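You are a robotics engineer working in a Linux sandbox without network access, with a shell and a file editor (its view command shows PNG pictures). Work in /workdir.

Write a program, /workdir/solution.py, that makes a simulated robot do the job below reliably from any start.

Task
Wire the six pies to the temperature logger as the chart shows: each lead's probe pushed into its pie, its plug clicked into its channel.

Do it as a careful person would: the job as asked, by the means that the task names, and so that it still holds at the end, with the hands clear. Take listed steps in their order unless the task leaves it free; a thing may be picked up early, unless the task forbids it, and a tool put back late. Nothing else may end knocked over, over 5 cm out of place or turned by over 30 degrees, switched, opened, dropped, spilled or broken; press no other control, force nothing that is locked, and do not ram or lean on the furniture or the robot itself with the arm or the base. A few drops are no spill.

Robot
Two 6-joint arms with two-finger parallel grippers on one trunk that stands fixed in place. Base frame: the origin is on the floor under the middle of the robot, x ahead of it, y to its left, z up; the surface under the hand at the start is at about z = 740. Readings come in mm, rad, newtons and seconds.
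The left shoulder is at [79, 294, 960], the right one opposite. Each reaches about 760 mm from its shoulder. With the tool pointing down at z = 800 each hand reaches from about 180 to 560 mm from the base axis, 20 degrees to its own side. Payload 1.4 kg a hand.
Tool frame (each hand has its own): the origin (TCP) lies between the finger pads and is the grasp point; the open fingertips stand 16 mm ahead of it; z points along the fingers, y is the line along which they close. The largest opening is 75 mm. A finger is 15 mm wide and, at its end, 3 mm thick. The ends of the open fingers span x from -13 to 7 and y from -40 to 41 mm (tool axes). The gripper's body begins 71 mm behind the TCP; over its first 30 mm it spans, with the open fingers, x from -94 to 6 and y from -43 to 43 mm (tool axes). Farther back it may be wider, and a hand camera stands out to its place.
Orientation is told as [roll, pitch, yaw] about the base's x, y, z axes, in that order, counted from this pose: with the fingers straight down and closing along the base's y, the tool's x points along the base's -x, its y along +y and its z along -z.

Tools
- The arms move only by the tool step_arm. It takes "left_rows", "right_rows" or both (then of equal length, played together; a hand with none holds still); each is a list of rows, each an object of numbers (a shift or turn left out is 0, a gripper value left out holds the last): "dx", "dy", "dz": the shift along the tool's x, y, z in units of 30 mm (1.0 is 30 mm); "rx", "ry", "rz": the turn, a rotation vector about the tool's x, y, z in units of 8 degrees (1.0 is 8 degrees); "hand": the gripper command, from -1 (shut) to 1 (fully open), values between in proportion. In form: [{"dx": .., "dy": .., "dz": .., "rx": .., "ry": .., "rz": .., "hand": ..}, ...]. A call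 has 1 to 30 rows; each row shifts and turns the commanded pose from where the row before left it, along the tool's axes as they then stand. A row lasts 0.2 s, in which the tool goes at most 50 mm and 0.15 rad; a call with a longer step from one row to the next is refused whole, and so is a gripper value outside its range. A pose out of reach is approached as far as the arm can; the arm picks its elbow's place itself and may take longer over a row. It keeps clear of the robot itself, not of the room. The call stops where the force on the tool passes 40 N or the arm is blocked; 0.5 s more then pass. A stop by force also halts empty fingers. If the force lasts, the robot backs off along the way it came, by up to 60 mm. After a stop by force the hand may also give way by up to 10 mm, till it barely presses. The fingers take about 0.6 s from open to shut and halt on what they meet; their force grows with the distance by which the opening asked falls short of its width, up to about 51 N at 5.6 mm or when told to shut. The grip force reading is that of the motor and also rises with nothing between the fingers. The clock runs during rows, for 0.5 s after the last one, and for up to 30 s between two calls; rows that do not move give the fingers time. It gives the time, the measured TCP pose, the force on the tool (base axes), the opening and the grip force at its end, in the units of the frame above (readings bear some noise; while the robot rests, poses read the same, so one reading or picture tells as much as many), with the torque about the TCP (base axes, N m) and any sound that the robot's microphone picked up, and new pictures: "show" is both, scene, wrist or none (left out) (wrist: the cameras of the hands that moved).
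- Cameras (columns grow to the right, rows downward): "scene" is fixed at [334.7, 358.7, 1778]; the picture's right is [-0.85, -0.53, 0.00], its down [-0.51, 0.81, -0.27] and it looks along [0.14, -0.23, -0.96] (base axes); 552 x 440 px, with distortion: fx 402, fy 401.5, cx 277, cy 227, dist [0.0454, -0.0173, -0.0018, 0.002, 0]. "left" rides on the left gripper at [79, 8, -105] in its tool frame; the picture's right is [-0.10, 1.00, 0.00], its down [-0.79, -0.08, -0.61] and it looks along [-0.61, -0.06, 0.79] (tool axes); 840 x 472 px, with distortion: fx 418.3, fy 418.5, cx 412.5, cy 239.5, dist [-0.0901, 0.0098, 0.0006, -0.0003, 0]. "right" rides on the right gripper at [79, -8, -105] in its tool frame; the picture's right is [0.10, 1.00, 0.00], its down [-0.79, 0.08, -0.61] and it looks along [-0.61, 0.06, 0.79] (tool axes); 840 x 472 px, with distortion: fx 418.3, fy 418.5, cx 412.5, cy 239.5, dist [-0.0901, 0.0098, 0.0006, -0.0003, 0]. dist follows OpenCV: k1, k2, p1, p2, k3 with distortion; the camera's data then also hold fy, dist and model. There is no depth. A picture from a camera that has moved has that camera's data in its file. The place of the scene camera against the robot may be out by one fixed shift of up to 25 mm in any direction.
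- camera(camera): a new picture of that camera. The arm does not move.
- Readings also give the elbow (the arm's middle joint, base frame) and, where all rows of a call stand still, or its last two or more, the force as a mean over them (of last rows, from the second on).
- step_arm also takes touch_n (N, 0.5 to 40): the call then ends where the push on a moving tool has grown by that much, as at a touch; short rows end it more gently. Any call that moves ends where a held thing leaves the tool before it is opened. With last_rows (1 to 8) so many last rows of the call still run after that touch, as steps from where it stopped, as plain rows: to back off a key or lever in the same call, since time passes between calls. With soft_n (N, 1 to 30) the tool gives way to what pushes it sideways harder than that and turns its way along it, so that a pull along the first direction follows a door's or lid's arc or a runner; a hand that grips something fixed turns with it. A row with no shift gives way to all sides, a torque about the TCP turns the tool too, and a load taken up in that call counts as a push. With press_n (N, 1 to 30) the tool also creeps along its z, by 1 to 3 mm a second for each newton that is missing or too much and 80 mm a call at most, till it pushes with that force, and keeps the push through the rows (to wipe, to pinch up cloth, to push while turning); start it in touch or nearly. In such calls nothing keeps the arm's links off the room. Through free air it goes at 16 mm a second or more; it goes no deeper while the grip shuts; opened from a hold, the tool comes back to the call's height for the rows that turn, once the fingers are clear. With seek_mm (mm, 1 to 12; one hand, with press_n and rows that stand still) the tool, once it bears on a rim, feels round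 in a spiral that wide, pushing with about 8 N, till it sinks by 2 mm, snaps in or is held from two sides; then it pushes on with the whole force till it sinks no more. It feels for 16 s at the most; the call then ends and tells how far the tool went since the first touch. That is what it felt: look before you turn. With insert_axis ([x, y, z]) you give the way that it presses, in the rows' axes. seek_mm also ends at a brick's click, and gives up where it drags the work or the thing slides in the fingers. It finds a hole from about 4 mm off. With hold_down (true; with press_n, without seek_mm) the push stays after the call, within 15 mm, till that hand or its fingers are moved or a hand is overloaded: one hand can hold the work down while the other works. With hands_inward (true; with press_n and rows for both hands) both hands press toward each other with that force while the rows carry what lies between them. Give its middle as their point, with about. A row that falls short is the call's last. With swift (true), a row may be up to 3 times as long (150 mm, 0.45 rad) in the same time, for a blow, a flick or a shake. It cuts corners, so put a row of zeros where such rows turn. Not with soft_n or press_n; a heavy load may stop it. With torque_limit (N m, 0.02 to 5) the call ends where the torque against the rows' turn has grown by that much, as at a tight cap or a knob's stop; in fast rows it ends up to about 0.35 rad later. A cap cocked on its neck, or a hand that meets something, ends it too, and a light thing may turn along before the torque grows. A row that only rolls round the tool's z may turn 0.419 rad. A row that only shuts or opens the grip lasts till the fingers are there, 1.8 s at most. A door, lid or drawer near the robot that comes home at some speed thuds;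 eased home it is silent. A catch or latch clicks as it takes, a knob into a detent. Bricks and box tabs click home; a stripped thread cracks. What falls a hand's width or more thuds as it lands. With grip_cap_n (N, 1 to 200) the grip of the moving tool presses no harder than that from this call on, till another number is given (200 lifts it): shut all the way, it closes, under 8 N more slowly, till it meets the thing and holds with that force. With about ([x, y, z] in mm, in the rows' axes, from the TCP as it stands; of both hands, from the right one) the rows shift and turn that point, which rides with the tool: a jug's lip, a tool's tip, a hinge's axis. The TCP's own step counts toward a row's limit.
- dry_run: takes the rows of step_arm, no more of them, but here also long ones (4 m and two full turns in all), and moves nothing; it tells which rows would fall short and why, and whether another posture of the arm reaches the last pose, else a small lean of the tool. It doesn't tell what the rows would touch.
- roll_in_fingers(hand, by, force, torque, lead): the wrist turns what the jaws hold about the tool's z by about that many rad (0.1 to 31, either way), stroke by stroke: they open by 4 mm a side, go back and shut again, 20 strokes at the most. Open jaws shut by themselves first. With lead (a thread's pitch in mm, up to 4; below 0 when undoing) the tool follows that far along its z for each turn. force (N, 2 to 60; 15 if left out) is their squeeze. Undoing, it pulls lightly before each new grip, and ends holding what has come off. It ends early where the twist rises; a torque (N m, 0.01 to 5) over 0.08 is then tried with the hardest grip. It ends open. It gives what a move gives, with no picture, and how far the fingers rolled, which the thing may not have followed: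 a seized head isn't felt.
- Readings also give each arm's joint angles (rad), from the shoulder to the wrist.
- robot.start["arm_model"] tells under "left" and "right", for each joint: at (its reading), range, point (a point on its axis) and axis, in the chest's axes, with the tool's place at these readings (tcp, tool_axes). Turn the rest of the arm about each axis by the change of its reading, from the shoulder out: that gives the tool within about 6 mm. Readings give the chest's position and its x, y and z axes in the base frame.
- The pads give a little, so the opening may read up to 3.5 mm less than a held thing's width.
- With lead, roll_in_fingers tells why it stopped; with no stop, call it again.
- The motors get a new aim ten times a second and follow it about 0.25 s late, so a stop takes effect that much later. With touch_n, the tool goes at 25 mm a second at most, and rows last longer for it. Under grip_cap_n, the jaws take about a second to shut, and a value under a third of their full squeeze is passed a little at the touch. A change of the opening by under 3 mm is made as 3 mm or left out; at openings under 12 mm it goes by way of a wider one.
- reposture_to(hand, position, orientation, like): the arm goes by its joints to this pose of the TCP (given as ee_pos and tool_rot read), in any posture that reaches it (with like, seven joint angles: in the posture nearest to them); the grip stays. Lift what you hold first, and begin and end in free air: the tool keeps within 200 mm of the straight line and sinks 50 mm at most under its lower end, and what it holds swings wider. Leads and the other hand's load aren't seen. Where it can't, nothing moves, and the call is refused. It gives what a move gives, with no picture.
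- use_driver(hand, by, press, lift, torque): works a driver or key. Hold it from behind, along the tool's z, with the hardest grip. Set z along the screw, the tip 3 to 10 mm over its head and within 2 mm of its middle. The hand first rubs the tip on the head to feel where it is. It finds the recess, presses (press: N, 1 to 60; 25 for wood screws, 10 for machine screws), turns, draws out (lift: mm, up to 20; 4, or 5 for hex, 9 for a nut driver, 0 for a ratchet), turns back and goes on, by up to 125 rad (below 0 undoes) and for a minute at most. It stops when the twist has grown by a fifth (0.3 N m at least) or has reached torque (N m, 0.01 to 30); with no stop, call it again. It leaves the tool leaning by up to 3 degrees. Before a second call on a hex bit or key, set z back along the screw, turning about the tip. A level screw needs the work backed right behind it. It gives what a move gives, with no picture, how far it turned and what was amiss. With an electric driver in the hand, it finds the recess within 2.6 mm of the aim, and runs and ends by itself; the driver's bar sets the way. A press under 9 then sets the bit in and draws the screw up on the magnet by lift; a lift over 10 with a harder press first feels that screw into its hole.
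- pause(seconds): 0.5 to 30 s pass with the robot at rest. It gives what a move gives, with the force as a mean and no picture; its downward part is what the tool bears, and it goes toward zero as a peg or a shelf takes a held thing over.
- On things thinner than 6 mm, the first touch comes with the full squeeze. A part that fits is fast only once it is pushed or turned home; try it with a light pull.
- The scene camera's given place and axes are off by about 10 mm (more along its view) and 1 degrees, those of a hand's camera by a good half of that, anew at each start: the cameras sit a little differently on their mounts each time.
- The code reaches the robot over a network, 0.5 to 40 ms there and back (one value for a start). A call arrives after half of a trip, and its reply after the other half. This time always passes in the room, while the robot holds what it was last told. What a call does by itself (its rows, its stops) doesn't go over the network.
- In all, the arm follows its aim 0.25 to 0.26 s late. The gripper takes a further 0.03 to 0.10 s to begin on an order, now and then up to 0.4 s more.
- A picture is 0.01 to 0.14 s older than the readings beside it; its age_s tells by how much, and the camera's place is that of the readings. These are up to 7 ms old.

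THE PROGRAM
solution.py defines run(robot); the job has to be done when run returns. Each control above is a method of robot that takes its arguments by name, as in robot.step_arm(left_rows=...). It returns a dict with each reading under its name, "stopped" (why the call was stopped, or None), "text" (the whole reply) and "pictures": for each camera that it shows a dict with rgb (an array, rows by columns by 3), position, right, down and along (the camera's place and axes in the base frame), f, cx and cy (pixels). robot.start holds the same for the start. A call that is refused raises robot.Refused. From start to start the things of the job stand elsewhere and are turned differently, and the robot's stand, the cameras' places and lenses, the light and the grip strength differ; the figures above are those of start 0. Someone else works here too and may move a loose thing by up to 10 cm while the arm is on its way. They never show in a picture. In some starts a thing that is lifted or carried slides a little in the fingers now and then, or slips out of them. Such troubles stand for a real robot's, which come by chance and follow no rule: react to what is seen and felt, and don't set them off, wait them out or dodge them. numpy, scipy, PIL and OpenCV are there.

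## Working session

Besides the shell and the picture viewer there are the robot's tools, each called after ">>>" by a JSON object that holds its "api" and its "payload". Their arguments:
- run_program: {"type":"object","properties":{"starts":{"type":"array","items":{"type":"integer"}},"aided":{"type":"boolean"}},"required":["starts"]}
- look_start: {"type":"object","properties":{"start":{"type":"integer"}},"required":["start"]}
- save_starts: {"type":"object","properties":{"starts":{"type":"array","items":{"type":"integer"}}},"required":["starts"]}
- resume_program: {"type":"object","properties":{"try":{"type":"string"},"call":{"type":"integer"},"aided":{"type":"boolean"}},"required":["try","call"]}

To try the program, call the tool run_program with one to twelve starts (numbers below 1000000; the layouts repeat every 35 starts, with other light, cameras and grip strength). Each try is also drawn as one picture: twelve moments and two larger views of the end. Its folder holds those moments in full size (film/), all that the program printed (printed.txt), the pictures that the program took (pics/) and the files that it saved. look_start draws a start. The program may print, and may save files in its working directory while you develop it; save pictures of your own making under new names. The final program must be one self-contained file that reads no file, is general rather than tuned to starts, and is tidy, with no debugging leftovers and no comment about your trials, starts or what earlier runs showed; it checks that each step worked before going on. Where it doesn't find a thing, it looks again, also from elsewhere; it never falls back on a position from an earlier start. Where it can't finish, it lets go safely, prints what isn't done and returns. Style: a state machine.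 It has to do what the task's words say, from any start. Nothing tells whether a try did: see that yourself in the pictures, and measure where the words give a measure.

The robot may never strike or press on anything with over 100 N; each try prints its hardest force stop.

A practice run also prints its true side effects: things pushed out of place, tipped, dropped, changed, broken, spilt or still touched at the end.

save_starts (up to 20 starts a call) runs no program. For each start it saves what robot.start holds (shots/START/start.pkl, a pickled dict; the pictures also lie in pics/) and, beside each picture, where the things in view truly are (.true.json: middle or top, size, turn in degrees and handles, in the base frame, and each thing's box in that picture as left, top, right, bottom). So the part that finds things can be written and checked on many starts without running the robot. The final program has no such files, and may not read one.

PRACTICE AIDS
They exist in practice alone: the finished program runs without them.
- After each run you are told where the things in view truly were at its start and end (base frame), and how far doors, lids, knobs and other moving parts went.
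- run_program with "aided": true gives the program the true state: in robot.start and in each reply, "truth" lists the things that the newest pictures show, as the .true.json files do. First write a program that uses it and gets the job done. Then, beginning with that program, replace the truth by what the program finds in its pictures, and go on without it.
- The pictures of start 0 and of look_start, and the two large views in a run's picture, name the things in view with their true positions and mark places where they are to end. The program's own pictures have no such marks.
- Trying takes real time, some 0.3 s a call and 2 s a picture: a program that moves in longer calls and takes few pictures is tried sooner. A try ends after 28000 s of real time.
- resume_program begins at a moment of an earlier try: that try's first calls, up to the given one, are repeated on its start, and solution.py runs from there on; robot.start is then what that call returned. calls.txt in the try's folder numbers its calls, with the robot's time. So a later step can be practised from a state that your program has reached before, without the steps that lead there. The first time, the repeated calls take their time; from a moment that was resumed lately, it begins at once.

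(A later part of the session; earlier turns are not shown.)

```bash
cd /workdir; cat dev/p2_arm.py
```

```text
# ---------------------------------------------------------------- the arms

STIFFNESS = np.array([80.0, 80, 80, 12, 10, 10])                 # of the joints, N m/rad
STICKING = np.radians([.22, .33, .18, .25, .2, .25])              # how far each joint trails its aim
MOST_WOUND = .31                                                  # a joint much farther from its aim counts as blocked
# The controller keeps these spheres round the left hand (centre in its tool frame, radius) out of these boxes.
HAND_SPHERES = np.array([[76, 14, -132, 46], [-30, 20, -65, 75], [-30, -20, -65, 75], [-12, 49, -187, 28],
                         [-12, -49, -187, 28], [4, 38, -4, 34], [4, -38, -4, 34]], float)
FRAME_BOXES = np.array([[[-500, -420, 0], [142, 420, 845]], [[-500, 266, 0], [89, 334, 983]]], float)


class Trouble(Exception):
    """A step did not work."""


def room_from_frame(p, R, side):
    """How far a hand stays from the robot's own frame, with 200 mm counted like a radian of a joint's room."""
    mirror = [1, side, 1]
    centres = (p[..., None, :] + (HAND_SPHERES[:, :3] * mirror) @ inverse(R)) * mirror
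    gaps = np.minimum(*(box_distance(centres, *box) for box in FRAME_BOXES)) - HAND_SPHERES[:, 3]
    return (gaps.min(-1) - 4) / 200


class Arm:
    """One arm. Poses (p, R) are true ones; read and commanded poses are in the motors' terms."""

    def __init__(self, rig, name):
        start = rig.robot.start
        self.rig, self.name = rig, name
        self.side = 1 if name == "left" else -1
        self.kin = Kinematics(start["arm_model"][name], np.array(start["chest position"]))
        self.base = self.kin.points[0]
        self.errors = Errors(Errors.MEAN.copy())
        self.direction = np.zeros(6)
        self.turning_point = None
        self.sag = np.zeros(6)
        self.read(start)
        self.commanded, self.in_step = self.read_pose, True     # in_step: whether the commanded pose is known exactly
        camera = View(start["pictures"][name])
        p, R = self.read_pose
        self.mount = (camera.pos - p) @ R, R.T @ camera.R
        self.wood = wood_colour(camera.rgb)
        self.fingertips = []          # (point in the tool frame, pixel)
        self.sightings = []           # views in which holes were measured

    def read(self, reply):
        name = self.name
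        self.q = np.array(reply[name + "_joint angles"])[self.kin.used]
        R = Rotation.from_euler("xyz", reply[name + "_tool_rot"]).as_matrix() @ FINGERS_DOWN
        self.read_pose = np.array(reply[name + "_ee_pos"], float), R
        self.force = np.array(reply[name + "_force"], float)
        self.torque = np.array(reply[name + "_ft_torque"], float)
        self.width, self.squeeze = reply[name + "_width"], reply[name + "_gripper_force"]
        if self.turning_point is None:
            self.turning_point = self.q
        travel = self.q - self.turning_point
        self.direction = np.clip(self.direction + np.where(np.abs(travel) > .004, travel / .006, 0), -1, 1)
        self.turning_point = np.where(np.abs(travel) > .004, self.q, self.turning_point)

    @property
    def pose(self):
        return self.errors.correct(Posture(self.kin, self.q, self.direction), *self.read_pose)

    @property
    def camera_mount(self):
        """The camera's true place and axes in the tool frame."""
        return self.errors.mounted(*self.mount)

    def reading_for(self, p, R):
        """Pose to command, joint angles and room to the limits for true poses."""
        aim_p, aim_R, q = np.asarray(p, float), R, self.q
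        for _ in range(3):
            q, _ = self.kin.solve(aim_p, aim_R, q)
            direction = np.clip(self.direction + (q - self.q) / .006, -1, 1)
            true_p, true_R = self.errors.correct(Posture(self.kin, q, direction), aim_p, aim_R)
            aim_p, aim_R = aim_p + p - true_p, R @ inverse(true_R) @ aim_R
        q, room = self.kin.solve(aim_p, aim_R, q)
        return aim_p, aim_R, q, np.minimum(room, room_from_frame(aim_p, aim_R, self.side))

    def room(self, p, R):
        return self.reading_for(p, R)[3]

    def accepts(self, poses):
        """Whether the controller would take the tool through some poses to command."""
        commanded = self.commanded
        rows = self.rows(poses)
        self.commanded = commanded
        return "fall short" not in self.rig.robot.dry_run(**{self.name + "_rows": rows})["text"]

    def reaches(self, *poses):
        return self.accepts([self.reading_for(*pose)[:2] for pose in poses])

    def path(self, waypoints, step=44.0):
        """Poses to command, a row apart, through true waypoints: straight, or by the joints where they must."""
        poses, (p0, R0), q0 = [], self.commanded, self.q
        for p, R in waypoints:
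            p1, R1, q1, room = self.reading_for(p, R)
            if room < 0:
                raise Trouble("a pose is out of the %s arm's reach" % self.name)
            swing = rotvec(R0.T @ R1)
            n = max(1, int(np.ceil(max(norm(p1 - p0) / step, norm(swing) / min(.13, step / 150)))))
            share = np.arange(1, n + 1)[:, None] / n
            ps, Rs = p0 + share * (p1 - p0), R0 @ rot(share * swing)
            if n > 2 and self.kin.solve(ps, Rs, q0 + share * (q1 - q0))[1].min() < .005:
                share = np.arange(1, 2 * n + 1)[:, None] / (2 * n)
                ps, Rs = self.kin.forward(q0 + share * (q1 - q0))[:2]
                ps[-1], Rs[-1] = p1, R1
            poses += zip(ps, Rs)
            p0, R0, q0 = p1, R1, q1
        return poses

    def in_short_steps(self, poses):
        """The poses to command, with more between them where a row would be too long."""
        steps = []
        for (p0, R0), (p1, R1) in zip([self.commanded] + poses, poses):
            swing = rotvec(R0.T @ R1)
            n = int(max(norm(p1 - p0) / 46, norm(swing) / .14)) + 1
            steps += [(p0 + k / n * (p1 - p0), R0 @ rot(k / n * swing)) for k in range(1, n + 1)]
        return steps

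    def rows(self, poses, opening=None):
        """Rows of step_arm that lead through poses to command."""
        rows = []
        for p, R in poses:
            p0, R0 = self.commanded
            values = np.r_[(p - p0) @ R0 / 30, np.degrees(rotvec(R0.T @ R)) / 8]
            rows.append(dict(zip(("dx", "dy", "dz", "rx", "ry", "rz"), map(float, values))))
            if opening is not None:
                rows[-1]["hand"] = min(2 * opening / FULL_OPENING - 1, 1.0)
            self.commanded = p, R
        return rows

    def move(self, *waypoints, step=44.0, opening=None, **options):
        return self.rig.drive({self: self.path(waypoints, step)}, opening, **options)

    def get_in_step(self):
        """Command the present aim outright, so that the rows start from a known one again."""
        p, R = self.commanded
        angles = Rotation.from_matrix(R @ FINGERS_DOWN).as_euler("xyz")
        like = np.insert(self.q, 2, 0)
        self.read(self.rig.robot.reposture_to(hand=self.name, position=p.tolist(), orientation=angles.tolist(), like=like.tolist()))
        self.in_step = True
        H.log("in step", self.name, self.read_pose[0] - p)  # dev

    def joints_for(self, pose):
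        return self.kin.solve(*pose, self.q)[0]

    def learn_sag(self, way, trust):
        """Note how far the joints hang from their aims, having last moved the given way (-1 to 1)."""
        trailing = self.joints_for(self.commanded) - self.joints_for(self.read_pose)
        self.sag = self.sag + trust * (trailing - STICKING * way - self.sag)

    def reading_near(self, p, R):
        """The pose that will be read at a true pose nearby."""
        now_p, now_R = self.pose
        return self.read_pose[0] + p - now_p, R @ now_R.T @ self.read_pose[1]

    def nudge(self, p, R, free=True, step=10.0):
        """A short move to a true pose that allows for the joints' sag and friction."""
        q, goal = self.joints_for(self.read_pose), self.joints_for(self.reading_near(p, R))
        way = np.sign(goal - q) * (np.abs(goal - q) > .0005)
        distance = norm(p - self.pose[0])
        if distance > 60:
            raise Trouble("the %s arm has not followed its commands" % self.name)
        shares = np.r_[np.linspace(0, 1, 2 + int(distance / step))[1:], 1]
        aims = q + shares[:, None] * (goal - q) + self.sag + STICKING * way
        reply = self.rig.drive({self: list(zip(*self.kin.forward(aims)[:2]))}, contact=True)
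        if free and not reply["stopped"]:
            self.learn_sag(way, .5 * np.abs(way))
        H.log("nudge", self.name, f"asked {distance:.1f} left", p - self.pose[0], "F", self.force)  # dev
        return reply

    def settle(self, p, R, tolerance=.6, rounds=3):
        """Bring the tool close to a true pose nearby."""
        for _ in range(rounds):
            if norm(self.pose[0] - p) > tolerance:
                self.nudge(p, R)

    def pushing(self, q, force, point, wrist=1.0):
        """The pose to command for a push at a point of the tool, at joint angles q; the wrist does this share of its part."""
        p, R, points, axes = self.kin.forward(q)
        torques = turn(np.cross(axes, ((p + turn(R, point))[..., None, :] - points) / 1000), force)
        wound = torques / STIFFNESS * np.repeat([1, wrist], 3)
        return self.kin.forward(q + self.sag + wound / np.maximum(np.abs(wound).max(-1, keepdims=True) / MOST_WOUND, 1))[:2]

    def press(self, read_pose, forces, point=np.zeros(3)):
        """Command the tool to stay at a read pose, or pass through several, and push with one force after the other.

        Such a command lies far beyond the tool, and must not be one that the controller would cut short."""
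        q = self.joints_for(read_pose)
        if q.ndim > 1:
            q = q + STICKING * np.tanh(np.diff(q, axis=0, prepend=[self.joints_for(self.read_pose)]) / .0005)
        for wrist, share in ((1, 1), (.85, 1), (.7, 1), (.5, 1), (.25, 1), (.5, .8), (.5, .6), (.5, .4)):
            poses = list(zip(*self.pushing(q, share * np.asarray(forces), point, wrist)))
            if not np.any(forces) or self.accepts(poses):
                if wrist < 1: H.log("wrist", wrist, share)  # dev
                return self.rig.drive({self: poses}, contact=True)
        raise Trouble("the %s arm has no room to push" % self.name)

    def relax(self):
        """Stop pushing on whatever the tool touches."""
        self.press(self.read_pose, np.zeros((2, 3)))
        if norm(self.force) > 10:
            self.get_in_step()

    def stay(self, rows=1, opening=None, **options):
        return self.rig.drive({self: [self.commanded] * rows}, opening, contact=True, **options)

    def view(self, picture):
        view = View(picture)
        view.arm, view.q, view.direction = self, self.q, self.direction
        view.width, view.read_pose = self.width, (view.pos, view.R)
        view.wood, view.mount = self.wood, self.camera_mount
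        self.locate(view)
        return view

    def locate(self, view):
        posture = Posture(self.kin, view.q, view.direction)
        view.pos, view.R = self.errors.correct(posture, *self.errors.mounted(*view.read_pose))

    def look(self):
        reply = self.rig.robot.camera(camera=self.name)
        view = self.view(reply["pictures"][self.name])
        H.seen(view)  # dev
        return view

    def measure_fingertips(self, view):
        p, R = self.camera_mount
        for sign in (-1, 1):
            point = (FINGERTIP + [0, view.width / 2, 0]) * [1, sign, 1]
            pixel = find_fingertip(view.rgb, view.pixels((point - p) @ R))
            if pixel is not None:
                self.fingertips.append((point, pixel))


class Rig:
    """Both arms, and the tin and the logger by which they are calibrated."""

    def __init__(self, robot):
        self.robot = robot
        self.arms = self.left, self.right = Arm(self, "left"), Arm(self, "right")
        self.lens = View(robot.start["pictures"]["left"])
        self.tin = self.logger = None        # x, y, yaw
        self.tops = None
        self.standing = set()                # the holes in which ends stand
        self.snapped = False                 # whether a snap has been heard since this was cleared

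    def other(self, arm):
        return self.right if arm is self.left else self.left

    def drive(self, paths, opening=None, contact=False, resume=True, **options):
        """Play paths of one or both arms; the last call's reply.

        Unless contact is meant, a stop is Trouble, and a call that ends early for another reason is resumed once."""
        before = {arm: arm.commanded for arm in paths}
        paths = {arm: arm.in_short_steps(path) for arm, path in paths.items()}
        count = min(max(map(len, paths.values())), 30)
        rows = {arm.name + "_rows": arm.rows((path + path[-1:] * count)[:count], opening) for arm, path in paths.items()}
        reply = self.robot.step_arm(**rows, **options)
        for arm in self.arms:
            arm.read(reply)
        self.snapped |= "snap" in reply["text"]
        rest, fell_short = {}, False
        for arm, path in paths.items():
            (p, R), played = arm.read_pose, [before[arm]] + path[:count]
            gaps = [max(norm(p - aim_p), 220 * norm(rotvec(R.T @ aim_R))) for aim_p, aim_R in played]
            rest[arm] = path[count:]
            if reply["stopped"] or not contact and gaps[-1] > 20:
                H.log("RESYNC", arm.name, reply["stopped"], p - played[-1][0], [l for l in reply["text"].split("\n") if "[" not in l and "width" not in l and "force:" not in l])  # dev
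                arm.commanded, arm.in_step, arm.sag = arm.read_pose, False, arm.sag * bool(reply["stopped"])
                rest[arm], fell_short = path[np.argmin(gaps):] * resume, True
            elif not contact:
                way = np.tanh((arm.joints_for(played[-1]) - arm.joints_for(played[-2])) / STICKING)
                arm.learn_sag(way, float(np.abs(way).max() > .5))
        if reply["stopped"] and not contact:
            raise Trouble(reply["stopped"])
        rest = {arm: path for arm, path in rest.items() if path and not reply["stopped"]}
        return self.drive(rest, opening, contact, resume and not fell_short, **options) if rest else reply

    @property
    def holes(self):
        """Pies A to F, then sockets 1 to 6."""
        return self.holes_at(self.tin, self.logger)

    @staticmethod
    def holes_at(tin, logger):
        return np.vstack([placed(PIE_GRID, tin, PIE_Z), placed(SOCKET_ROW, logger, SOCKET_Z)])

    def boxes(self):
        """Pose, lowest and highest corner of the tin, its pies, the logger and the chart behind it."""
        return [(self.tin, [-96, -128, TABLE_Z], [81, 128, 777]), (self.tin, [-74, -115, 777], [74, 115, 795]),
                (self.logger, [-30, -123, TABLE_Z], [60, 123, SOCKET_Z]), (self.logger, [85, -165, TABLE_Z], [150, 165, 950])]

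    def clearance(self, points):
        """Distance of points from the boxes and the standing ends; below 0 inside them."""
        distances = []
        for hole in self.holes[list(self.standing)]:
            offset = points - hole
            offset[..., 2] = np.maximum(offset[..., 2] - 42, 0)
            distances.append(norm(offset) - BODY_RADIUS)
        for pose, low, high in self.boxes():
            distances.append(box_distance((points - [pose[0], pose[1], 0]) @ about_z(pose[2]), low, high))
        return np.min(distances, 0)

    def calibrate(self):
        """Fit both arms' errors and the places of tin and logger to everything that was measured."""
        size = len(Errors.MEAN)
        data = []
        for arm in self.arms:
            views = arm.sightings
            seen = [(i, k, uv) for i, view in enumerate(views) for k, uv in view.holes.items()]
            stack = lambda get: np.array([get(view) for view in views])
            posture = Posture(arm.kin, stack(lambda v: v.q), stack(lambda v: v.direction)) if views else None
            data.append((posture, stack(lambda v: v.read_pose[0]), stack(lambda v: v.read_pose[1]),
                         [np.array(c) for c in zip(*seen)], [np.array(c) for c in zip(*arm.fingertips)]))
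        places = np.r_[self.tin, self.logger]

        def misfit(x, which):
            posture, p, R, seen, tips = data[which]
            scaled = x[6 + which * size:][:size]
            errors, parts = Errors(Errors.MEAN + scaled * Errors.SPREAD), [np.zeros((0, 2))]
            if seen:
                p, R = errors.correct(posture, *errors.mounted(p, R))
                index, hole, uv = seen
                points = self.holes_at(x[:3], x[3:6])[hole]
                parts.append((self.lens.pixels(turn(inverse(R[index]), points - p[index])) - uv) / .7)
            if tips:
                p, R = errors.mounted(*self.arms[which].mount)
                parts.append((self.lens.pixels((tips[0] - p) @ R) - tips[1]) / .5)
            return np.r_[np.vstack(parts).ravel(), scaled]

        x = np.concatenate([places] + [(arm.errors.values - Errors.MEAN) / Errors.SPREAD for arm in self.arms])
        for _ in range(8):
            normal, gradient = np.diag(np.r_[np.full(6, 1e-3), np.zeros(2 * size)]), np.zeros(len(x))
            for which in (0, 1):
                free = np.r_[:6, 6 + which * size:6 + (which + 1) * size]
                r = misfit(x, which)
                J = np.array([misfit(x + 1e-3 * (np.arange(len(x)) == k), which) - r for k in free]) / 1e-3
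                trust = np.r_[1 / (1 + r[:-size] ** 2 / 16), np.ones(size)]
                normal[np.ix_(free, free)] += J * trust @ J.T
                gradient[free] += J * trust @ r
            step = np.linalg.solve(normal, gradient)
            x = x - step
            if np.abs(step).max() < .05:
                break
        self.tin, self.logger = x[:3], x[3:6]
        for which, arm in enumerate(self.arms):
            arm.errors = Errors(Errors.MEAN + x[6 + which * size:][:size] * Errors.SPREAD)
            for view in arm.sightings:
                arm.locate(view)

    def fit_view(self, view, points, pixels, spread=(30, 6)):
        """Correct a view's pose by known points; the largest misfit in pixels."""
        p, R = view.pos, view.R

        def misfit(x):
            view.pos, view.R = p + x[:3], rot(np.radians(x[3:])) @ R
            return np.r_[(view.project(points) - pixels).ravel() / .3, x / np.repeat(spread, 3)]

        misfit(least_squares(misfit, np.zeros(6)).x)
        return norm(view.project(points) - pixels).max()

    def row_is_known(self):
        return any(max(view.holes) > 5 for arm in self.arms for view in arm.sightings)

    def identify_holes(self, view, reach, warp):
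        """Set view.holes = {index in self.holes: pixel} for the holes that the view shows.

        A part of the row of sockets counts only where it cannot be mistaken for another part."""
        holes, view.holes = self.holes, {}
        for first, kind, half in ((0, "pie", (85, 115)), (6, "socket", (45, 110))):
            pattern, pairs = holes[first:first + 6], {}
            pixels = find_holes(view, kind, pattern.mean(0), np.add(half, max(reach, 25)))
            if len(pixels) >= 3:
                pairs = match_pattern(pattern, view.on_plane(pixels, pattern[0, 2]), reach, warp, 3 + 30 * warp)
            if len(pairs) >= (3 if kind == "pie" or reach < SOCKET_PITCH / 2 else 6):
                view.holes.update({first + k: pixels[j] for k, j in pairs.items()})
                self.fit_view(view, holes[list(view.holes)], np.array(list(view.holes.values())))
                reach = 14
            reach = reach if self.row_is_known() else 60
        return view.holes
```

```bash
cd /workdir; cat dev/p3_ends.py
```

```text
# ---------------------------------------------------------------- the leads' ends in pictures

# Logarithms of red/green and blue/green, less those of the table's wood.
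TINTS = {"wood": (0, 0), "crust": (.3, -.35), "grey": (-.17, .36), "red": (.85, .3), "green": (-.9, -.13),
         "blue": (-.6, 1.0), "purple": (.4, 1.35)}
BODY_RADIUS = 5.9
BODY_LENGTH = {"plug": 27.6, "probe": 33.6}
GRIP_TO_FRONT = {kind: length - 3.2 for kind, length in BODY_LENGTH.items()}
PIN_LENGTH = {"plug": 14.0, "probe": 32.0}
PIN_RADIUS = {"plug": 1.75, "probe": 1.5}
AXIS_Z = TABLE_Z + BODY_RADIUS           # height of the axis of an end that lies on the table


def wood_colour(rgb):
    pixels = rgb[::4, ::4].reshape(-1, 3) + 1.0
    red, blue = np.log(pixels[:, [0, 2]] / pixels[:, [1]]).T
    wood = (red > .05) & (red < .5) & (blue < -.3) & (blue > -.8) & (pixels[:, 1] > 45)
    return np.median(pixels[wood], 0) if wood.sum() > 500 else None


def against_wood(image, wood):
    """Logarithms of a picture's colours less those of the wood nearby, so that shade drops out."""
    ratio = np.log((image + 3) / np.float32(wood + 3))
    small = ratio[::4, ::4]
    weight = np.float32((norm(small[..., [0, 2]] - small[..., [1]]) < .17) & (small[..., 1] > -1.5))[..., None]
    sums = cv2.GaussianBlur(np.dstack([small * weight, weight]), (0, 0), 3.5)
    return ratio - cv2.resize(sums[..., :3] / (sums[..., 3:] + .01), image.shape[1::-1])


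def ramp(x):
    return np.clip(x + .5, 0, 1)


def hand_parts(width):
    """Corners of the convex parts of a gripper in its tool frame: both fingers and the body."""
    finger = np.array([[6, 0, 16], [6, 3.5, 16], [-4, 0, 16], [-4, 3.5, 16], [6, 0, -75], [6, 31, -55],
                       [6, 31, -75], [-80, 0, -58], [-70, 34, -50], [-60, 34, -75]]) + [0, width / 2, 0]
    return [finger, finger * [1, -1, 1], box_corners((-94, -60, -100), (0, 60, -57))]


def in_tool_frame(view):
    """The view with its camera's pose given in the frame of the hand that carries it."""
    view = copy.copy(view)
    view.pos, view.R = view.mount
    return view


def own_hand(view):
    """The parts of the hand that carries the camera, in the frame in which the view's pose is given."""
    p, R = view.mount
    return [view.pos + (part - p) @ R @ view.R.T for part in hand_parts(view.width)]


class End:
    """A probe or plug: the middle of its body's front face, and the direction in which its pin points."""

    def __init__(self, kind, front, axis):
        self.kind, self.front, self.axis = kind, front, axis

    def along(self, distance):
        return self.front + np.multiply.outer(distance, self.axis)

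    @property
    def tip(self):
        return self.along(PIN_LENGTH[self.kind])

    @property
    def middle(self):
        return self.along(-BODY_LENGTH[self.kind] / 2)

    @property
    def grip(self):
        return self.along(-GRIP_TO_FRONT[self.kind])

    @property
    def raised(self):
        """How much higher its middle is than when it lies level, if it rests on the table with its rear up."""
        sine, half = -self.axis[..., 2], BODY_LENGTH[self.kind] / 2
        cosine = np.sqrt(1 - sine ** 2)
        on_tip = (half + PIN_LENGTH[self.kind]) * sine + PIN_RADIUS[self.kind] * cosine
        return np.maximum(half * sine + BODY_RADIUS * cosine, on_tip) - BODY_RADIUS

    @property
    def lifted(self):
        """The same for the place where it is gripped."""
        return self.grip[2] - self.middle[2] + self.raised

    def carried(self, p, R):
        """This end, given in the frame (p, R), in the base frame."""
        return End(self.kind, p + turn(R, self.front), turn(R, self.axis))

    def strip(self, view, along, across):
        """Points beside the axis, as a camera sees it."""
        points = self.along(along)
        return points + np.asarray(across)[..., None] * unit(np.cross(points - view.pos, self.axis))


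def outline_of(kind):
    """Rows of: along, across, radius by which it bulges along, outward along and across, weight."""
    length, pin, r = BODY_LENGTH[kind], PIN_LENGTH[kind], BODY_RADIUS
    half = [(s, r, 0, 0, 1, 1) for s in np.linspace(2.5 - length, -2, 9)]
    half += [(0, t, np.sqrt((r - .3) ** 2 - t * t), 1, .2, 1.5) for t in (2.8, 3.5, 4.2)]
    half += [(-length, t, -np.sqrt((r - .3) ** 2 - t * t), -1, .2, 2.5) for t in (4.3, 4.8)]
    half += [(-length - s, 3.7 - .105 * s, 0, 0, 1, 1) for s in (4.5, 6.5, 8.5)]
    half += [(s, PIN_RADIUS[kind], 0, 0, 1, .7) for s in np.linspace(5, pin - 5, 5)] + [(pin - .3, .3, 0, 1, 0, .5)]
    return np.vstack([half, np.array(half) * [1, -1, 1, 1, -1, 1]])


OUTLINES = {kind: outline_of(kind) for kind in BODY_LENGTH}


class Sight:
    """A view in which ends of one colour are sought, leaving out what lies behind the given convex parts.

    An end is sought among those that place(x) gives for stacks of parameters x, scaled to about a mm.
    Of its outline, only what lies less than `back` behind the front face is used."""

    def __init__(self, view, colour, hidden=(), back=50.0):
        self.view, self.back = view, back
        self.image = cv2.GaussianBlur(view.rgb.astype(np.float32), (0, 0), .7)
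        self.logs = np.log(self.image + 15) @ np.float32(2 * np.eye(3) - 1 / 3)     # tints count double
        ratio = against_wood(self.image, view.wood)
        tint, brightness = ratio[..., [0, 2]] - ratio[..., [1]], ratio.mean(-1)
        distance = {name: norm(tint - np.float32(centre)) for name, centre in TINTS.items()}

        def share(*names):
            nearest = lambda inside: np.min([d for name, d in distance.items() if (name in names) == inside], 0)
            return ramp((nearest(False) - nearest(True)) / .3)

        self.neutral, self.warm = share("grey", "wood", "crust"), share("wood", "crust")
        if colour == "white":
            self.own = share("grey") * ramp((brightness - .1) / .2)
        elif colour == "black":
            sheen = 2.6 * np.clip(tint[..., 1] - tint[..., 0], 0, .52) ** 2
            self.own = share("grey", "wood") * ramp((sheen - .72 - brightness) / .2)
        else:
            self.own = share(colour)
        self.bare = self.warm * ramp((brightness + .65) / .25) * ramp((.4 - brightness) / .2)
        self.ratio = ratio  # dev
        self.shown = 1 - np.float32(silhouette(view, hidden))
        self.layers = np.dstack([self.logs, self.own])

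    def table(self, kind):
        return OUTLINES[kind][OUTLINES[kind][:, 0] > -self.back]

    def outline(self, end):
        """Points of the outline of a stack of ends, their outward directions, and their weights where in view."""
        along, across, bulge, out_along, out_across, weight = self.table(end.kind).T[..., None]
        axis = end.axis[:, None]
        points = end.front[:, None] + along * axis
        sideways = np.cross(unit(points - self.view.pos), axis)
        sine = np.clip(norm(sideways), .35, 1)[..., None]
        points = points + (bulge * np.sqrt(1 - sine ** 2) * axis + across * sideways) / sine
        shown, seen = self.view.sample(points, self.shown)
        return points, (out_along * axis + out_across * sideways) / sine, weight[:, 0] * shown * seen

    def quality(self, end):
        """How well the picture shows the outlines of a stack of ends, from 0 to 1, and the share of them in view."""
        points, outward, weight = self.outline(end)
        table = self.table(end.kind)
        inner, outer = (self.view.sample(points + sign * outward, self.layers)[0] for sign in (-1, 1))
        body, side = table[:, 0] < 0, np.int32(table[:, 1] > 0)
        votes = weight[:, None] * (body & (side == [[0], [1]])) + 1e-6
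        paint = (votes @ inner / votes.sum(-1, keepdims=True))[:, side]
        unlike = lambda a, b: 1 - 1 / (1 + np.sum((a - b)[..., :3] ** 2, -1) / .12)
        edge = unlike(inner, outer)
        painted = np.maximum(unlike(outer, paint) - unlike(inner, paint), inner[..., 3] - outer[..., 3])
        value = np.where(table[:, 0] <= 0, (edge + painted) * (.3 + .2 * inner[..., 3]), edge)
        seen = weight.sum(1) / table[:, 5].sum()
        return np.sum(value * weight, 1) / table[:, 5].sum() / (.7 * seen + .3), seen

    def search(self, place, spans):
        """The best parameters on a grid of unit steps, and their quality."""
        trials = np.array(list(itertools.product(*[np.arange(-n, n + 1.0) for n in spans])))
        scores = self.quality(place(trials))[0] - .03 * np.sum((trials / np.maximum(spans, 1)) ** 2, 1)
        return trials[scores.argmax()], scores.max()

    def refine(self, place, x, spread):
        """The end near place(x) whose outline lies on the picture's edges; spread is how far from 0 x may be."""
        for reach in (1.4, 1.0, .8):
            points, outward, weight = (part[0] for part in self.outline(place(x[None])))
            steps = np.linspace(-reach, reach, 15)
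            profile = self.view.sample(points[:, None] + steps[:, None] * outward[:, None], self.image)[0]
            slope = norm(np.gradient(profile, steps, axis=1)) ** 4 + 1e-3
            edges = self.view.project(points + (slope @ steps / slope.sum(1))[:, None] * outward)
            normals = self.view.project(points + outward) - self.view.project(points)
            normals *= (np.sqrt(weight) * np.minimum(slope.max(1) ** .25 / 30, 1) / .15 / norm(normals) ** 2)[:, None]
            for _ in range(3):
                trials = x + .01 * np.eye(len(x) + 1, len(x), -1)
                r = np.sum((self.view.project(self.outline(place(trials))[0]) - edges) * normals, -1)
                J, trust = (r[1:] - r[0]) / .01, 1 / (1 + r[0] ** 2 / 4)
                prior = 1 / np.square(spread)
                x = x - np.linalg.solve(J * trust @ J.T + np.diag(prior), J * trust @ r[0] + prior * x)
        stack = place(x[None])
        end = End(stack.kind, stack.front[0], stack.axis[0])
        end.quality, end.seen = (value[0] for value in self.quality(stack))
        return end

    def band(self, end, layer, first, last, across):
        """A layer's values in rows across the axis, from first to last along it; rows out of view are left out."""
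        points = end.strip(self.view, np.arange(first, last)[:, None], [across])
        shown, seen = self.view.sample(points, self.shown)
        seen = (seen & (shown > .5)).all(1)
        return self.view.sample(points, layer)[0][seen if seen.mean() > .5 else seen & False]

    def needle(self, end, first, last):
        """How clearly a thin colourless line runs along the axis ahead of the body, from 0 to 1; NaN if hidden."""
        across = [-3.6, -1.2, -.6, 0, .6, 1.2, 3.6]
        band, neutral, warm = (self.band(end, layer, first, last, across) for layer in (self.logs, self.neutral, self.warm))
        band = band[(neutral.min(1) > .5) & (warm.max(1) > .5)]
        contrast = norm(band[:, 1:-1, None] - band[:, None, [0, -1]]).min(2).max(1)
        return ramp((np.median(contrast) - .26) / .24) if len(band) > 2 else np.nan

    def pointing(self, end):
        """Above 0 if what is ahead of the body differs more from it in colour than what is behind it."""
        length = BODY_LENGTH[end.kind]
        bands = [self.band(end, self.logs, first, first + 7, [-1, 0, 1]) for first in (5, -length / 2 - 3, -length - 11)]
        if min(map(len, bands)) == 0:
            return np.nan
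        ahead, body, behind = (np.median(band.max(1), 0) for band in bands)
        return np.tanh(norm(ahead - body) - norm(behind - body))


def level_end(kind, middle, yaw):
    """Placing of an end that lies level: along, across, and turned in steps of 4 degrees."""
    def place(x):
        axis = about_z(yaw + 4 * x[:, 2])[..., 0]
        return End(kind, middle + x[:, :2] @ about_z(yaw).T[:2] + axis * BODY_LENGTH[kind] / 2, axis)
    return place


def pitched_end(kind, middle, yaw, eye, pitch):
    """Placing as in level_end, but with the rear held up by a pitch and steps of 6 degrees, on the same line of sight."""
    def place(x):
        level = level_end(kind, middle, yaw)(x)
        axis = (about_z(heading(level.axis)) @ about_y(np.maximum(pitch + 6 * x[:, 3], 0)))[..., 0]
        toward = eye - level.middle
        centre = level.middle + toward * (End(kind, level.front, axis).raised / toward[:, 2])[:, None]
        return End(kind, centre + axis * BODY_LENGTH[kind] / 2, axis)
    return place


def likely_bodies(sight, middle, half):
    """Middles and directions of the blobs in a patch that have the size of an end's body."""
    grid = plane_grid(middle[0] - half[0], middle[0] + half[0], middle[1] - half[1], middle[1] + half[1], AXIS_Z, 1.5)
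    own, seen = sight.view.sample(grid, sight.own * sight.shown)
    offsets = 1.5 * np.stack(np.mgrid[-13:14, -13:14], -1)
    yaws, responses = np.arange(0, 180, 12), []
    for yaw in yaws:
        along, across = np.moveaxis(offsets @ about_z(yaw)[:2, :2], -1, 0)
        strips = [(np.abs(along) < 17) & (np.abs(across - at) < width) for at, width in ((0, 5), (-10, 2), (10, 2))]
        inner, *sides = (cv2.filter2D(own * seen, -1, strip / strip.sum()) for strip in strips)
        responses.append(inner - .45 * np.sum(sides, 0))
    best = np.max(responses, 0)
    for _ in range(6):
        peak = np.unravel_index(best.argmax(), best.shape)
        if best[peak] < .4:
            return
        yaw = yaws[np.argmax([response[peak] for response in responses])]
        yield grid[peak], yaw
        best[np.all(np.abs((grid - grid[peak]) @ about_z(yaw)) < [34, 9, 1], -1)] = 0


def end_at(sight, kinds, pitched, middle, yaw):
    """The end that best explains a blob, with its score and whether its kind and direction are sure; or None."""
    fits = []
    for kind, flip in itertools.product(kinds, (0, 180)):
        place = pitched_end(kind, middle, yaw + flip, sight.view.pos, 24) if pitched else level_end(kind, middle, yaw + flip)
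        spans = (9, 3, 5, 4) if pitched else (9, 3, 3)
        end = sight.refine(place, sight.search(place, spans)[0], np.full(len(spans), 9.0))
        signs = np.array([sight.needle(end, 5, 11), sight.pointing(end), sight.needle(end, 17, 30) - .5])
        end.score = end.quality + np.nan_to_num(signs) @ [.1, .25, .3 if kind == "probe" else -.3]
        end.told = np.isfinite(signs[1:1 + len(kinds)]).all()
        fits.append(end)
    end, second = sorted(fits, key=lambda end: -end.score)[:2]
    across = sight.band(end, sight.own, 3 - BODY_LENGTH[end.kind], -2, [-10, -4, -2, 0, 2, 4, 10])
    across = across.mean(0) if len(across) else np.zeros(7)
    end.filled = np.sort(across[1:6])[2] - .35 * across[[0, 6]].sum()
    end.lead = end.score - second.score
    end.sure = end.lead > (.08 if end.told else .25) and end.seen > .7 and end.quality > .45
    return end if end.score > .5 and end.quality > .33 and end.filled > .5 else None


def lying_ends(sight, kinds, middle, half, pitched=False):
    """The ends that lie in a patch, level or perhaps pitched, the clearest first."""
    ends = filter(None, (end_at(sight, kinds, pitched, *blob) for blob in likely_bodies(sight, middle, half)))
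    ends = sorted(ends, key=lambda end: -end.score)
    return [end for k, end in enumerate(ends) if all(norm(end.middle - other.middle) > 11 for other in ends[:k])]


def near_held(held):
    """Placing near a held end, in the tool frame: along it, across it, toward a finger, swung and skewed."""
    sideways = np.array([0.0, 1, 0])
    across = unit(np.cross(sideways, held.axis))

    def place(x):
        axis = unit(about_y(2 * x[:, 3]) @ held.axis + .04 * x[:, 4:] * sideways)
        return End(held.kind, held.grip + x[:, :3] @ [held.axis, across, sideways] + GRIP_TO_FRONT[held.kind] * axis, axis)
    return place
```

```bash
cd /workdir; cat dev/p7_insert.py; cat dev/harness.py
```

```text
# ---------------------------------------------------------------- putting an end into its hole

FEELING_FORCE = 4.0
TESTING_FORCE = {"plug": 10.0, "probe": 5.5}
# Where the tip is set down, one touch after the other: beyond the hole as the camera sees it, and to its side.
TOUCHES = np.array([[5, 0, 0], [0, 0, 0], [0, 0, 0], [-2, 0, 0], [2, 0, 0], [-4, 1, 0], [-6, 0, 0], [4, -1, 0]])
OVER_ENDS, OVER_LEADS = 915, 1020        # heights of the TCP that clear the standing ends, and any loop of their leads


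def upright_pose(held, tip, stance):
    """Pose of the hand that holds an end with its tip at a point.

    A stance is the hand's compass direction and the degrees by which the end leans from upright along it."""
    yaw, lean = np.moveaxis(stance, -1, 0)
    R = leaning(yaw, swing_of(held))
    R = rot(np.radians(lean)[..., None] * R[..., 1]) @ rot(np.cross(turn(R, held.axis), -UP)) @ R
    return tip - turn(R, held.tip), R


def stances(rig, arm, held, index, leans=(0,)):
    """Stances over a hole, and their merit: 1 with ample room, 0 or less with none."""
    hole, offsets = rig.holes[index], np.array(list(itertools.product(range(-40, 41, 10), leans)), float)
    options = offsets + [heading(hole - arm.base), 0]
    over = lambda height: upright_pose(held, hole + height * UP, options)
    depth = PIN_LENGTH[held.kind]
    q, room = arm.reading_for(*over(-depth - 12))[2:]
    room = np.minimum(room, arm.room(*over(25)))
    gap = hand_clearance(rig, *over(-depth), RELEASE_OPENING)
    cramped = np.clip(.05 - room_from_frame(*arm.pushing(q, -20 * UP, held.tip), arm.side), 0, .15)
    merit = np.minimum(np.minimum((room - .02) / .07, (gap + 8) / 16), 1) - np.abs(offsets) @ [.005, .25]
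    return options, np.where(room > .005, merit - 3 * cramped * np.clip(merit, 0, 1), -2)


def plan_swing(rig, arm, held, index):
    """The least swing that will do for a hole, the one that suits it best, and the largest."""
    swings = np.arange(22, 59, 3)
    merit = stances(rig, arm, swung(held, swings[:, None]), index)[1].max(1)
    good = swings[merit > min(.05, merit.max() - .3)]
    least, most = good.min() - 1, good.max() + 1
    wanted = min(max(31, least + 9), least + .45 * (most - least))
    H.log("swings", merit.round(1).tolist(), least, wanted, most)  # dev
    return min(least, wanted - 5), wanted, min(most + 1, max(42, wanted + 7))


def choose_stance(rig, arm, held, index, tried):
    """The best stance over a hole, if possible one that differs from those that were tried."""
    hole = rig.holes[index]
    options, merit = stances(rig, arm, held, index, leans=(0, -2.5, 2.5, -4.5, 4.5))
    worn = sum(np.abs(options[:, 0] - stance[0]) < 15 for stance in tried)
    for k in np.argsort(.6 * worn - merit)[:20]:
        H.log("stance", options[k], f"merit {merit[k]:.2f}")  # dev
        heights = 26, -PIN_LENGTH[held.kind] - 15
        if merit[k] > -.8 and arm.reaches(*(upright_pose(held, hole + height * UP, options[k]) for height in heights)):
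            return options[k]
    raise Trouble("the hand has no room over the hole")


def hover(rig, arm, held, index, tried):
    """Bring the held end upright over its hole, wherever that is now; the hole's place and the stance."""
    top, moved = rig.tops[index // 6], True
    low = np.interp(swing_of(held), (42, 54), (26, 16))      # any higher, the hole would be out of the picture
    for _ in range(4):
        hole, stance = rig.holes[index], choose_stance(rig, arm, held, index, tried)
        nearer = hole - 60 * unit((hole - arm.base) * [1, 1, 0])
        over = lambda height: nearest_in_reach(arm, *upright_pose(held, hole + height * UP, stance),
                                               upright_pose(swung(held, 55), nearer + height * UP, stance))
        if rig.standing:
            arm.move(over(80), over(50), over(low))
        else:
            p, R = arm.pose          # a low way drags the lead's other end least
            arm.move(nearest_in_reach(arm, np.r_[p[:2], over(26)[0][2]], R, over(26)), over(26), over(low))
        view = arm.look()
        seen = top.sight(view, index)
        if seen is not None or not moved or top.holes_seen(view, top.pose, within=4):
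            return hole if seen is None else seen, stance
        arm.move(over(80), viewpoint(arm, np.r_[top.pose[:2], top.z], 290, stance[0], 15, ahead=14))
        if not top.track(arm.look()):
            raise Trouble("the %s is not where it was" % top.name)
        moved = norm(rig.holes[index] - hole) > 5
    raise Trouble("the %s keeps moving" % top.name)


def tip_of(arm, held):
    return held.carried(*arm.pose).tip


def lift_off(arm, height):
    """Read positions that take the tool straight up to a height."""
    p = arm.read_pose[0]
    return np.array([p] + [np.r_[p[:2], height]] * 2)


def touch_down(arm, held, p, R):
    """Set the tip down at a read pose and lean on it lightly.

    It comes in from one side each time, so that the joints' friction and play act alike."""
    way_in = np.array([[-4, 5, 9], [-4, 5, 9], [0, 0, 6], [0, 0, 3], [0, 0, 0], [0, 0, -3], [0, 0, -3]])
    way_in = p + way_in @ about_z(heading(p - arm.base)).T
    arm.press((np.vstack([lift_off(arm, p[2] + 9), way_in]), R), np.zeros(3))
    arm.press(arm.read_pose, [-FEELING_FORCE * UP] * 2, held.tip)


def lead_beside(view, colour, held):
    """Whether a coloured lead shows so close to the tip of the held end that its body might pinch it."""
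    view = in_tool_frame(view)
    spokes = rot(np.multiply.outer(np.radians(np.arange(0, 360, 30)), held.axis))[..., 1]
    rings = held.tip - 4 * held.axis + np.multiply.outer([4, 5.5, 7], spokes)
    return view.sample(rings, Sight(view, colour).neutral)[0].mean() < .96


def brush_aside(arm, p, R):
    """Take the tip round a read pose, just above the top, so that no lead stays where the body would pinch it."""
    radii = np.r_[5, 8, np.full(9, 12), 6]
    circle = radii[:, None] * about_z(heading(arm.read_pose[0] - p) + 45 * np.arange(len(radii)))[..., 0]
    arm.press((np.vstack([lift_off(arm, p[2]), p + circle]), R), np.zeros(3))


def is_caught(arm, held):
    """Whether the tip stays put when it is pushed to either side with hardly any weight on it."""
    p, R = arm.read_pose
    for sign, limit in ((1, 9), (-1, 13)):
        before = arm.read_pose[0]
        arm.press((p, R), [3 * sign * R[:, 1] - 1.5 * UP] * 2, held.tip)
        H.log("caught", f"{abs((arm.read_pose[0] - before) @ R[:, 1]):.1f}", arm.read_pose[0] - p, arm.force)  # dev
        if abs((arm.read_pose[0] - before) @ R[:, 1]) > limit:
            return False
    arm.press((p, R), [-FEELING_FORCE * UP] * 2, held.tip)
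    return True


def works_in(arm, held, level, miss):
    """Stir the tip toward a hole close by and push on it; whether it sinks below the top's level and is held there."""
    down, depth = -FEELING_FORCE * UP, lambda: level - tip_of(arm, held)[2]
    p, R = arm.read_pose
    if depth() < 5:
        sideways = np.r_[np.linspace(1.2, 2.2, 8), 0][:, None] * about_z(45 * np.arange(9))[..., 0]
        arm.press((p + np.clip(miss, -2, 2), R), down + sideways, held.tip)
        H.log("stir", f"{depth():.1f}", arm.read_pose[0] - p, arm.force)  # dev
    if depth() < 1:
        return False
    p, R = arm.read_pose
    arm.press((p - 2.5 * UP, R), [-TESTING_FORCE[held.kind] * UP] * 3, held.tip)
    H.log("sink", f"{depth():.1f}", arm.force)  # dev
    return arm.rig.snapped or depth() > 4.5 and is_caught(arm, held)


def enter(rig, arm, colour, held, index, hole, stance):
    """Try to bring the tip of the held end into its hole; the end in the tool frame, and whether it is in.

    The tip is first set down just beyond the hole, where the camera sees both on one level.
    Each further touch is aimed by what the last one missed."""
    top = rig.tops[index // 6]
    arm.nudge(*upright_pose(held, hole + 13 * UP, stance))
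    view = arm.look()
    held, seen = in_hand_again(view, colour, held), top.sight(view, index)
    hole = hole if seen is None else seen
    H.draw(view, [held.carried(*arm.pose)], "aim", 130, 2, [hole])  # dev
    axes, level = about_z(heading(hole - view.pos)), hole[2]
    p, R = arm.reading_near(*upright_pose(held, hole, stance))
    for count, offset in enumerate(TOUCHES @ axes.T):
        touch_down(arm, held, p + offset, R)
        view = arm.look()
        held = in_hand_again(view, colour, held)
        tip = tip_of(arm, held)
        seen = top.hole_near(view, index, tip - offset)
        miss = -offset if seen is None else np.clip(seen - tip, -10, 10)
        ahead, aside, _ = miss @ axes
        H.log("touch", count, f"miss {ahead:.1f} {aside:.1f} seen {seen is not None} depth {level - tip[2]:.1f} by reading", (hole - tip) @ axes, arm.force)  # dev
        H.draw(view, [held.carried(*arm.pose)], "touch", 130, 2, [tip + miss])  # dev
        crowded = count < 2 and lead_beside(view, colour, held)
        if seen is not None and (ahead < -3 or abs(aside) > 2.5):
            level = tip[2]
        elif not crowded and works_in(arm, held, level, miss):
            return held, True
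        p, depth = p + offset + miss, level - tip_of(arm, held)[2]
        if crowded or count == 0 and rig.standing and depth < 3:
            H.log("brush", crowded, f"{depth:.1f}")  # dev
            brush_aside(arm, np.r_[p[:2], arm.read_pose[0][2] + max(depth + 1, 2)], R)
    arm.press((lift_off(arm, p[2] + 15), R), np.zeros(3))
    return held, False


def push_home(rig, arm, held):
    """Push an entered end down, harder and harder, until it snaps in and once more; whether it did.

    If a straight push is not enough, the end is also swayed, so that it passes through the line of its hole."""
    p, R = arm.read_pose
    tip, forward = R @ held.tip, heading(np.cross(R[:, 1], UP))

    def press(force, ahead, sway=(0, 0, 0)):
        sway, phase = np.array(sway)[:, None], np.arange(len(sway))
        leans = rot(np.radians(2.5) * sway * about_z(forward + 75 * phase)[..., 0])
        places = np.r_[p[:2], arm.read_pose[0][2] - ahead] + tip - leans @ tip
        reply = arm.press((places, leans @ R), -force * (UP + .25 * sway * about_z(forward - 90 + 30 * phase)[..., 0]), held.tip)
        H.log("press", force, f"depth {(PIE_Z if held.kind == 'probe' else SOCKET_Z) - tip_of(arm, held)[2]:.1f}", arm.read_pose[0] - p, arm.force, len(sway), reply["stopped"], rig.snapped)  # dev
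        return holding(arm) and not reply["stopped"] and norm((arm.read_pose[0] - p)[:2]) < 5 + force / 4

    straight, swaying = (0, 0, 0), np.r_[.5, np.ones(14), .5, 0]
    for force, sway in [(force, straight) for force in (8, 12, 16, 20)][held.kind == "plug":] + [(force, swaying) for force in (20, 24, 28, 32)]:
        if not press(force, 3 if force < 10 else 2, sway):
            break
        if rig.snapped:
            press(min(force + 4, max(force, 24)), 2)
            break
    if holding(arm):
        if force > 12 and arm.force[2] > force / 2:
            press(force / 2, 0)
        press(4, 0)
    arm.relax()
    return rig.snapped


def take_again(rig, arm, colour, held, index):
    """Grip an end that stands part of the way in its hole; the end in the tool frame."""
    held = swung(End(held.kind, GRIP + GRIP_TO_FRONT[held.kind] * UP, UP), swing_of(held))
    stance, tip = choose_stance(rig, arm, held, index, []), rig.holes[index] - 9 * UP
    for back in (110, 45, 22, 8, 0):
        p, R = upright_pose(held, tip, stance)
        if back > 40:
            arm.move(nearest_in_reach(arm, p - back * R[:, 2], R, (p, R)), step=22, opening=RELEASE_OPENING + 4)
        else:
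            arm.settle(p - back * R[:, 2], R, tolerance=1.2, rounds=2)
        if 0 < back < 100:
            view, front = arm.look(), tip + PIN_LENGTH[held.kind] * UP
            sight = Sight(view, colour, own_hand(view))
            place = lambda x: End(held.kind, front + x @ [UP, R[:, 1]], np.tile(-UP, (len(x), 1)))
            found = sight.refine(place, sight.search(place, (4 + back // 3, 3 + back // 6))[0], np.full(2, 20.0))
            H.log("standing", back, found.tip - tip, f"q{found.quality:.2f}")  # dev
            H.draw(view, [found], "standing", 100)  # dev
            if found.quality < .35:
                raise Trouble("the %s %s does not stand in its hole" % (colour, held.kind))
            tip = found.tip
    arm.stay(opening=0, grip_cap_n=FULL_GRIP)
    return in_hand(arm.look(), colour, held, (6, 3, 1, 0, 1), (4, 2.5, 2, .7, 2), trust=.5)


def withdraw(arm):
    """Open the fingers and draw them back along their length, so that they slip out from under any lead."""
    arm.stay(2, opening=RELEASE_OPENING)
    p, R = arm.pose
    drawn = lambda height: nearest_in_reach(arm, p + R[:, 2] * height / R[2, 2], R, (p + height * UP, R))
    arm.move(drawn(18), step=12)
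    arm.move(drawn(45), drawn(OVER_ENDS - p[2]), step=22)


def rise(arm, height):
    """Take the hand up to a height, and somewhat back along its fingers, so that a lead on them slips off their tips."""
    p, R = arm.pose
    way = UP - R[:, 2]
    easy = np.r_[arm.base[:2] + 280 * unit((p - arm.base)[:2]), height], leaning(heading(np.cross(R[:, 1], UP)), 25)
    arm.move(nearest_in_reach(arm, p + way * max(height - p[2], 0) / way[2], R, easy), step=22)


def draw_out(arm):
    """Lift the held end straight up, out of any hole that it is in; whether it came."""
    p, R = arm.pose
    for height in (12, 25, 40):
        arm.nudge(p + height * UP, R, free=False)
        if arm.pose[0][2] - p[2] < height - 11:
            return False
    return True


def tip_logger(rig, arm, held, flat, forces):
    """Pull a plug that is fast in the logger toward the robot, so that the logger's rear comes off the table.

    flat is the read pose at which it stands flat. The forces follow each other until it has tipped far enough."""
    back, leftward, _ = about_z(rig.logger[2]).T
    moved = lambda: (flat[0] - arm.read_pose[0]) @ back
    for force in forces:
        tipped = rot(-leftward * np.clip(moved() + force / 3, 0, 18) / 70) @ flat[1]
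        arm.press((flat[0], tipped), [force * (.5 * UP - back)] * 2, held.grip)
        H.log("tip", force, arm.read_pose[0] - flat[0], arm.force, arm.torque * 10, np.degrees(rotvec(arm.read_pose[1] @ flat[1].T)), arm.width)  # dev
        if force > forces[0] and moved() > 15 or not holding(arm):
            break


def tow(arm, way):
    """Draw the held end along just over the table, unless its lead holds it back; whether it came."""
    p, R = arm.pose
    for distance in range(18, 91, 18):
        arm.nudge(p + distance * way, R, free=False)
        H.log("tow", distance, arm.pose[0] - p, arm.force)  # dev
        if (arm.pose[0] - p) @ way < distance - 25:
            return False
    return True
# development only: logging proxy + checkpoints
import pickle, time, glob, os, json
import numpy as np
np.set_printoptions(precision=1,suppress=True,linewidth=200)
class Proxy:
    def __init__(s,robot):
        s.__dict__['r']=robot; s.start=robot.start; s.Refused=robot.Refused; s.n=0; s.t=robot.start['t']; s.last=robot.start; s.truth={}; s.npic=0
        s.note(robot.start)
    def note(s,o):
        for t in o.get('truth',[]): s.truth[t['name']]=t
    def __getstate__(s): return dict(n=s.n,t=s.t,truth=s.truth,npic=s.npic)
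    def __setstate__(s,d): s.__dict__.update(d)
    def __getattr__(s,name):
        if name.startswith('_') or name=='r': raise AttributeError(name)
        def f(**k):
            o=getattr(s.r,name)(**k); s.n+=1; s.note(o)
            if 't' in o: s.t=o['t']; s.last=o
            with open('trace.txt','a') as fh:
                extra=[l for l in o['text'].split('\n') if not l.startswith(('left','right','chest','t:'))]
                kk={a:(len(b) if a.endswith('rows') else b) for a,b in k.items()}
                hs=[h for h in('left','right') if h+'_rows' in k and h+'_ee_pos' in o]
                print(s.n,s.t,name,kk,*[f"{o[h+'_ee_pos']} F{o[h+'_force']} w{o[h+'_width']} g{o[h+'_gripper_force']}" for h in hs],*extra if name!='camera' else [],file=fh)
            return o
        return f
ROBOT=None
def log(*a):
    with open('log.txt','a') as fh: print(f'[{ROBOT.n} {ROBOT.t:.0f}]',*a,file=fh)
def wrap(robot):
    global ROBOT; ROBOT=Proxy(robot); return ROBOT
def save(obj,tag):
    os.makedirs('ck',exist_ok=True)
    for a in getattr(obj,'rig',obj).arms:
        for v in a.sightings: v.rgb=np.zeros((1,1,3),np.uint8)
    pickle.dump(obj,open(f'ck/{ROBOT.n}_{tag}.pkl','wb')); log('checkpoint',tag)
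def load(path,robot):
    global ROBOT
    obj=pickle.load(open(glob.glob('/workdir/runs/'+path)[0],'rb'))
    p=obj.robot if hasattr(obj,'robot') else obj.rig.robot
    p.__dict__['r']=robot; p.start=robot.start; p.Refused=robot.Refused; p.last=robot.start; ROBOT=p
    return obj
def draw(view,ends,name=None,crop=None,sc=2,pts=()):
    import cv2, core
    im=(255*(view.rgb[...,::-1]/255.)**.7).astype(np.uint8)
    im=cv2.resize(im,None,fx=sc,fy=sc,interpolation=cv2.INTER_CUBIC)
    P=lambda p:tuple(np.round((view.project(p)+.5)*sc*8-4).astype(int).tolist())
    for e,col in zip(ends,[(0,255,255),(255,0,255),(255,255,0),(0,0,255)]*3):
        L=core.BODY_LENGTH[e.kind]
        for s,t in [(0,5.5),(0,-5.5),(-L,5.5),(-L,-5.5),(-L/2,5.5),(-L/2,-5.5),(0,0),(core.PIN_LENGTH[e.kind],0)]:
            cv2.circle(im,P(e.strip(view,np.array(float(s)),np.array(float(t)))),12,col,-1,cv2.LINE_AA,3)
    for p in pts: cv2.circle(im,P(p),12,(0,255,0),-1,cv2.LINE_AA,3)
    if crop:
        c=(view.project(ends[0].front if len(ends) else pts[0])*sc).astype(int); h=crop*sc
        im=cv2.copyMakeBorder(im,h,h,h,h,0); c=np.clip(c,0,np.array(view.rgb.shape[1::-1])*sc); im=im[c[1]:c[1]+2*h,c[0]:c[0]+2*h]
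    if name: os.makedirs('dbg',exist_ok=True); cv2.imwrite(f'dbg/{ROBOT.n:04d}_{name}.png',im)
    return im

def seen(view):
    import copy
    v=copy.copy(view); del v.rgb; v.arm=view.arm.name; v.mount=view.arm.camera_mount; v.n=ROBOT.n; v.tag=TAG
    v.truth=ROBOT.last.get('truth'); v.tin,v.logger=view.arm.rig.tin,view.arm.rig.logger
    with open('views.pkl','ab') as fh: pickle.dump(v,fh)
TAG=''
def truth_end(colour,kind):
    t=ROBOT.truth.get(f'{colour} {kind}')
    return t and (t['centre'],t.get('yaw',0)+90,t.get('tilt'))

def record(name,item):
    with open(name+'.pkl','ab') as fh: pickle.dump((ROBOT.n,item),fh)
def records(path):
    with open(path,'rb') as fh:
        while True:
            try: yield pickle.load(fh)
            except EOFError: return
STOP=None
def state(job):
    global TAG
    t=job.task; TAG=f"{t.colour}_{t.kind}_{job.state}" if t and job.state!='choose' else job.state
    tr=t and ROBOT.truth.get(f'{t.colour} {t.kind}')
    log('STATE',TAG,f'cpu{time.process_time():.0f}',*((tr['centre'],tr.get('tilt')) if tr and job.state in('choose','approach','recover') else ()))
    if job.state!='survey':
        os.makedirs('ck',exist_ok=True); pickle.dump(job,open(f'ck/{ROBOT.n}_{TAG}.pkl','wb'))
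    if STOP and STOP(job): job.state='finish'
```

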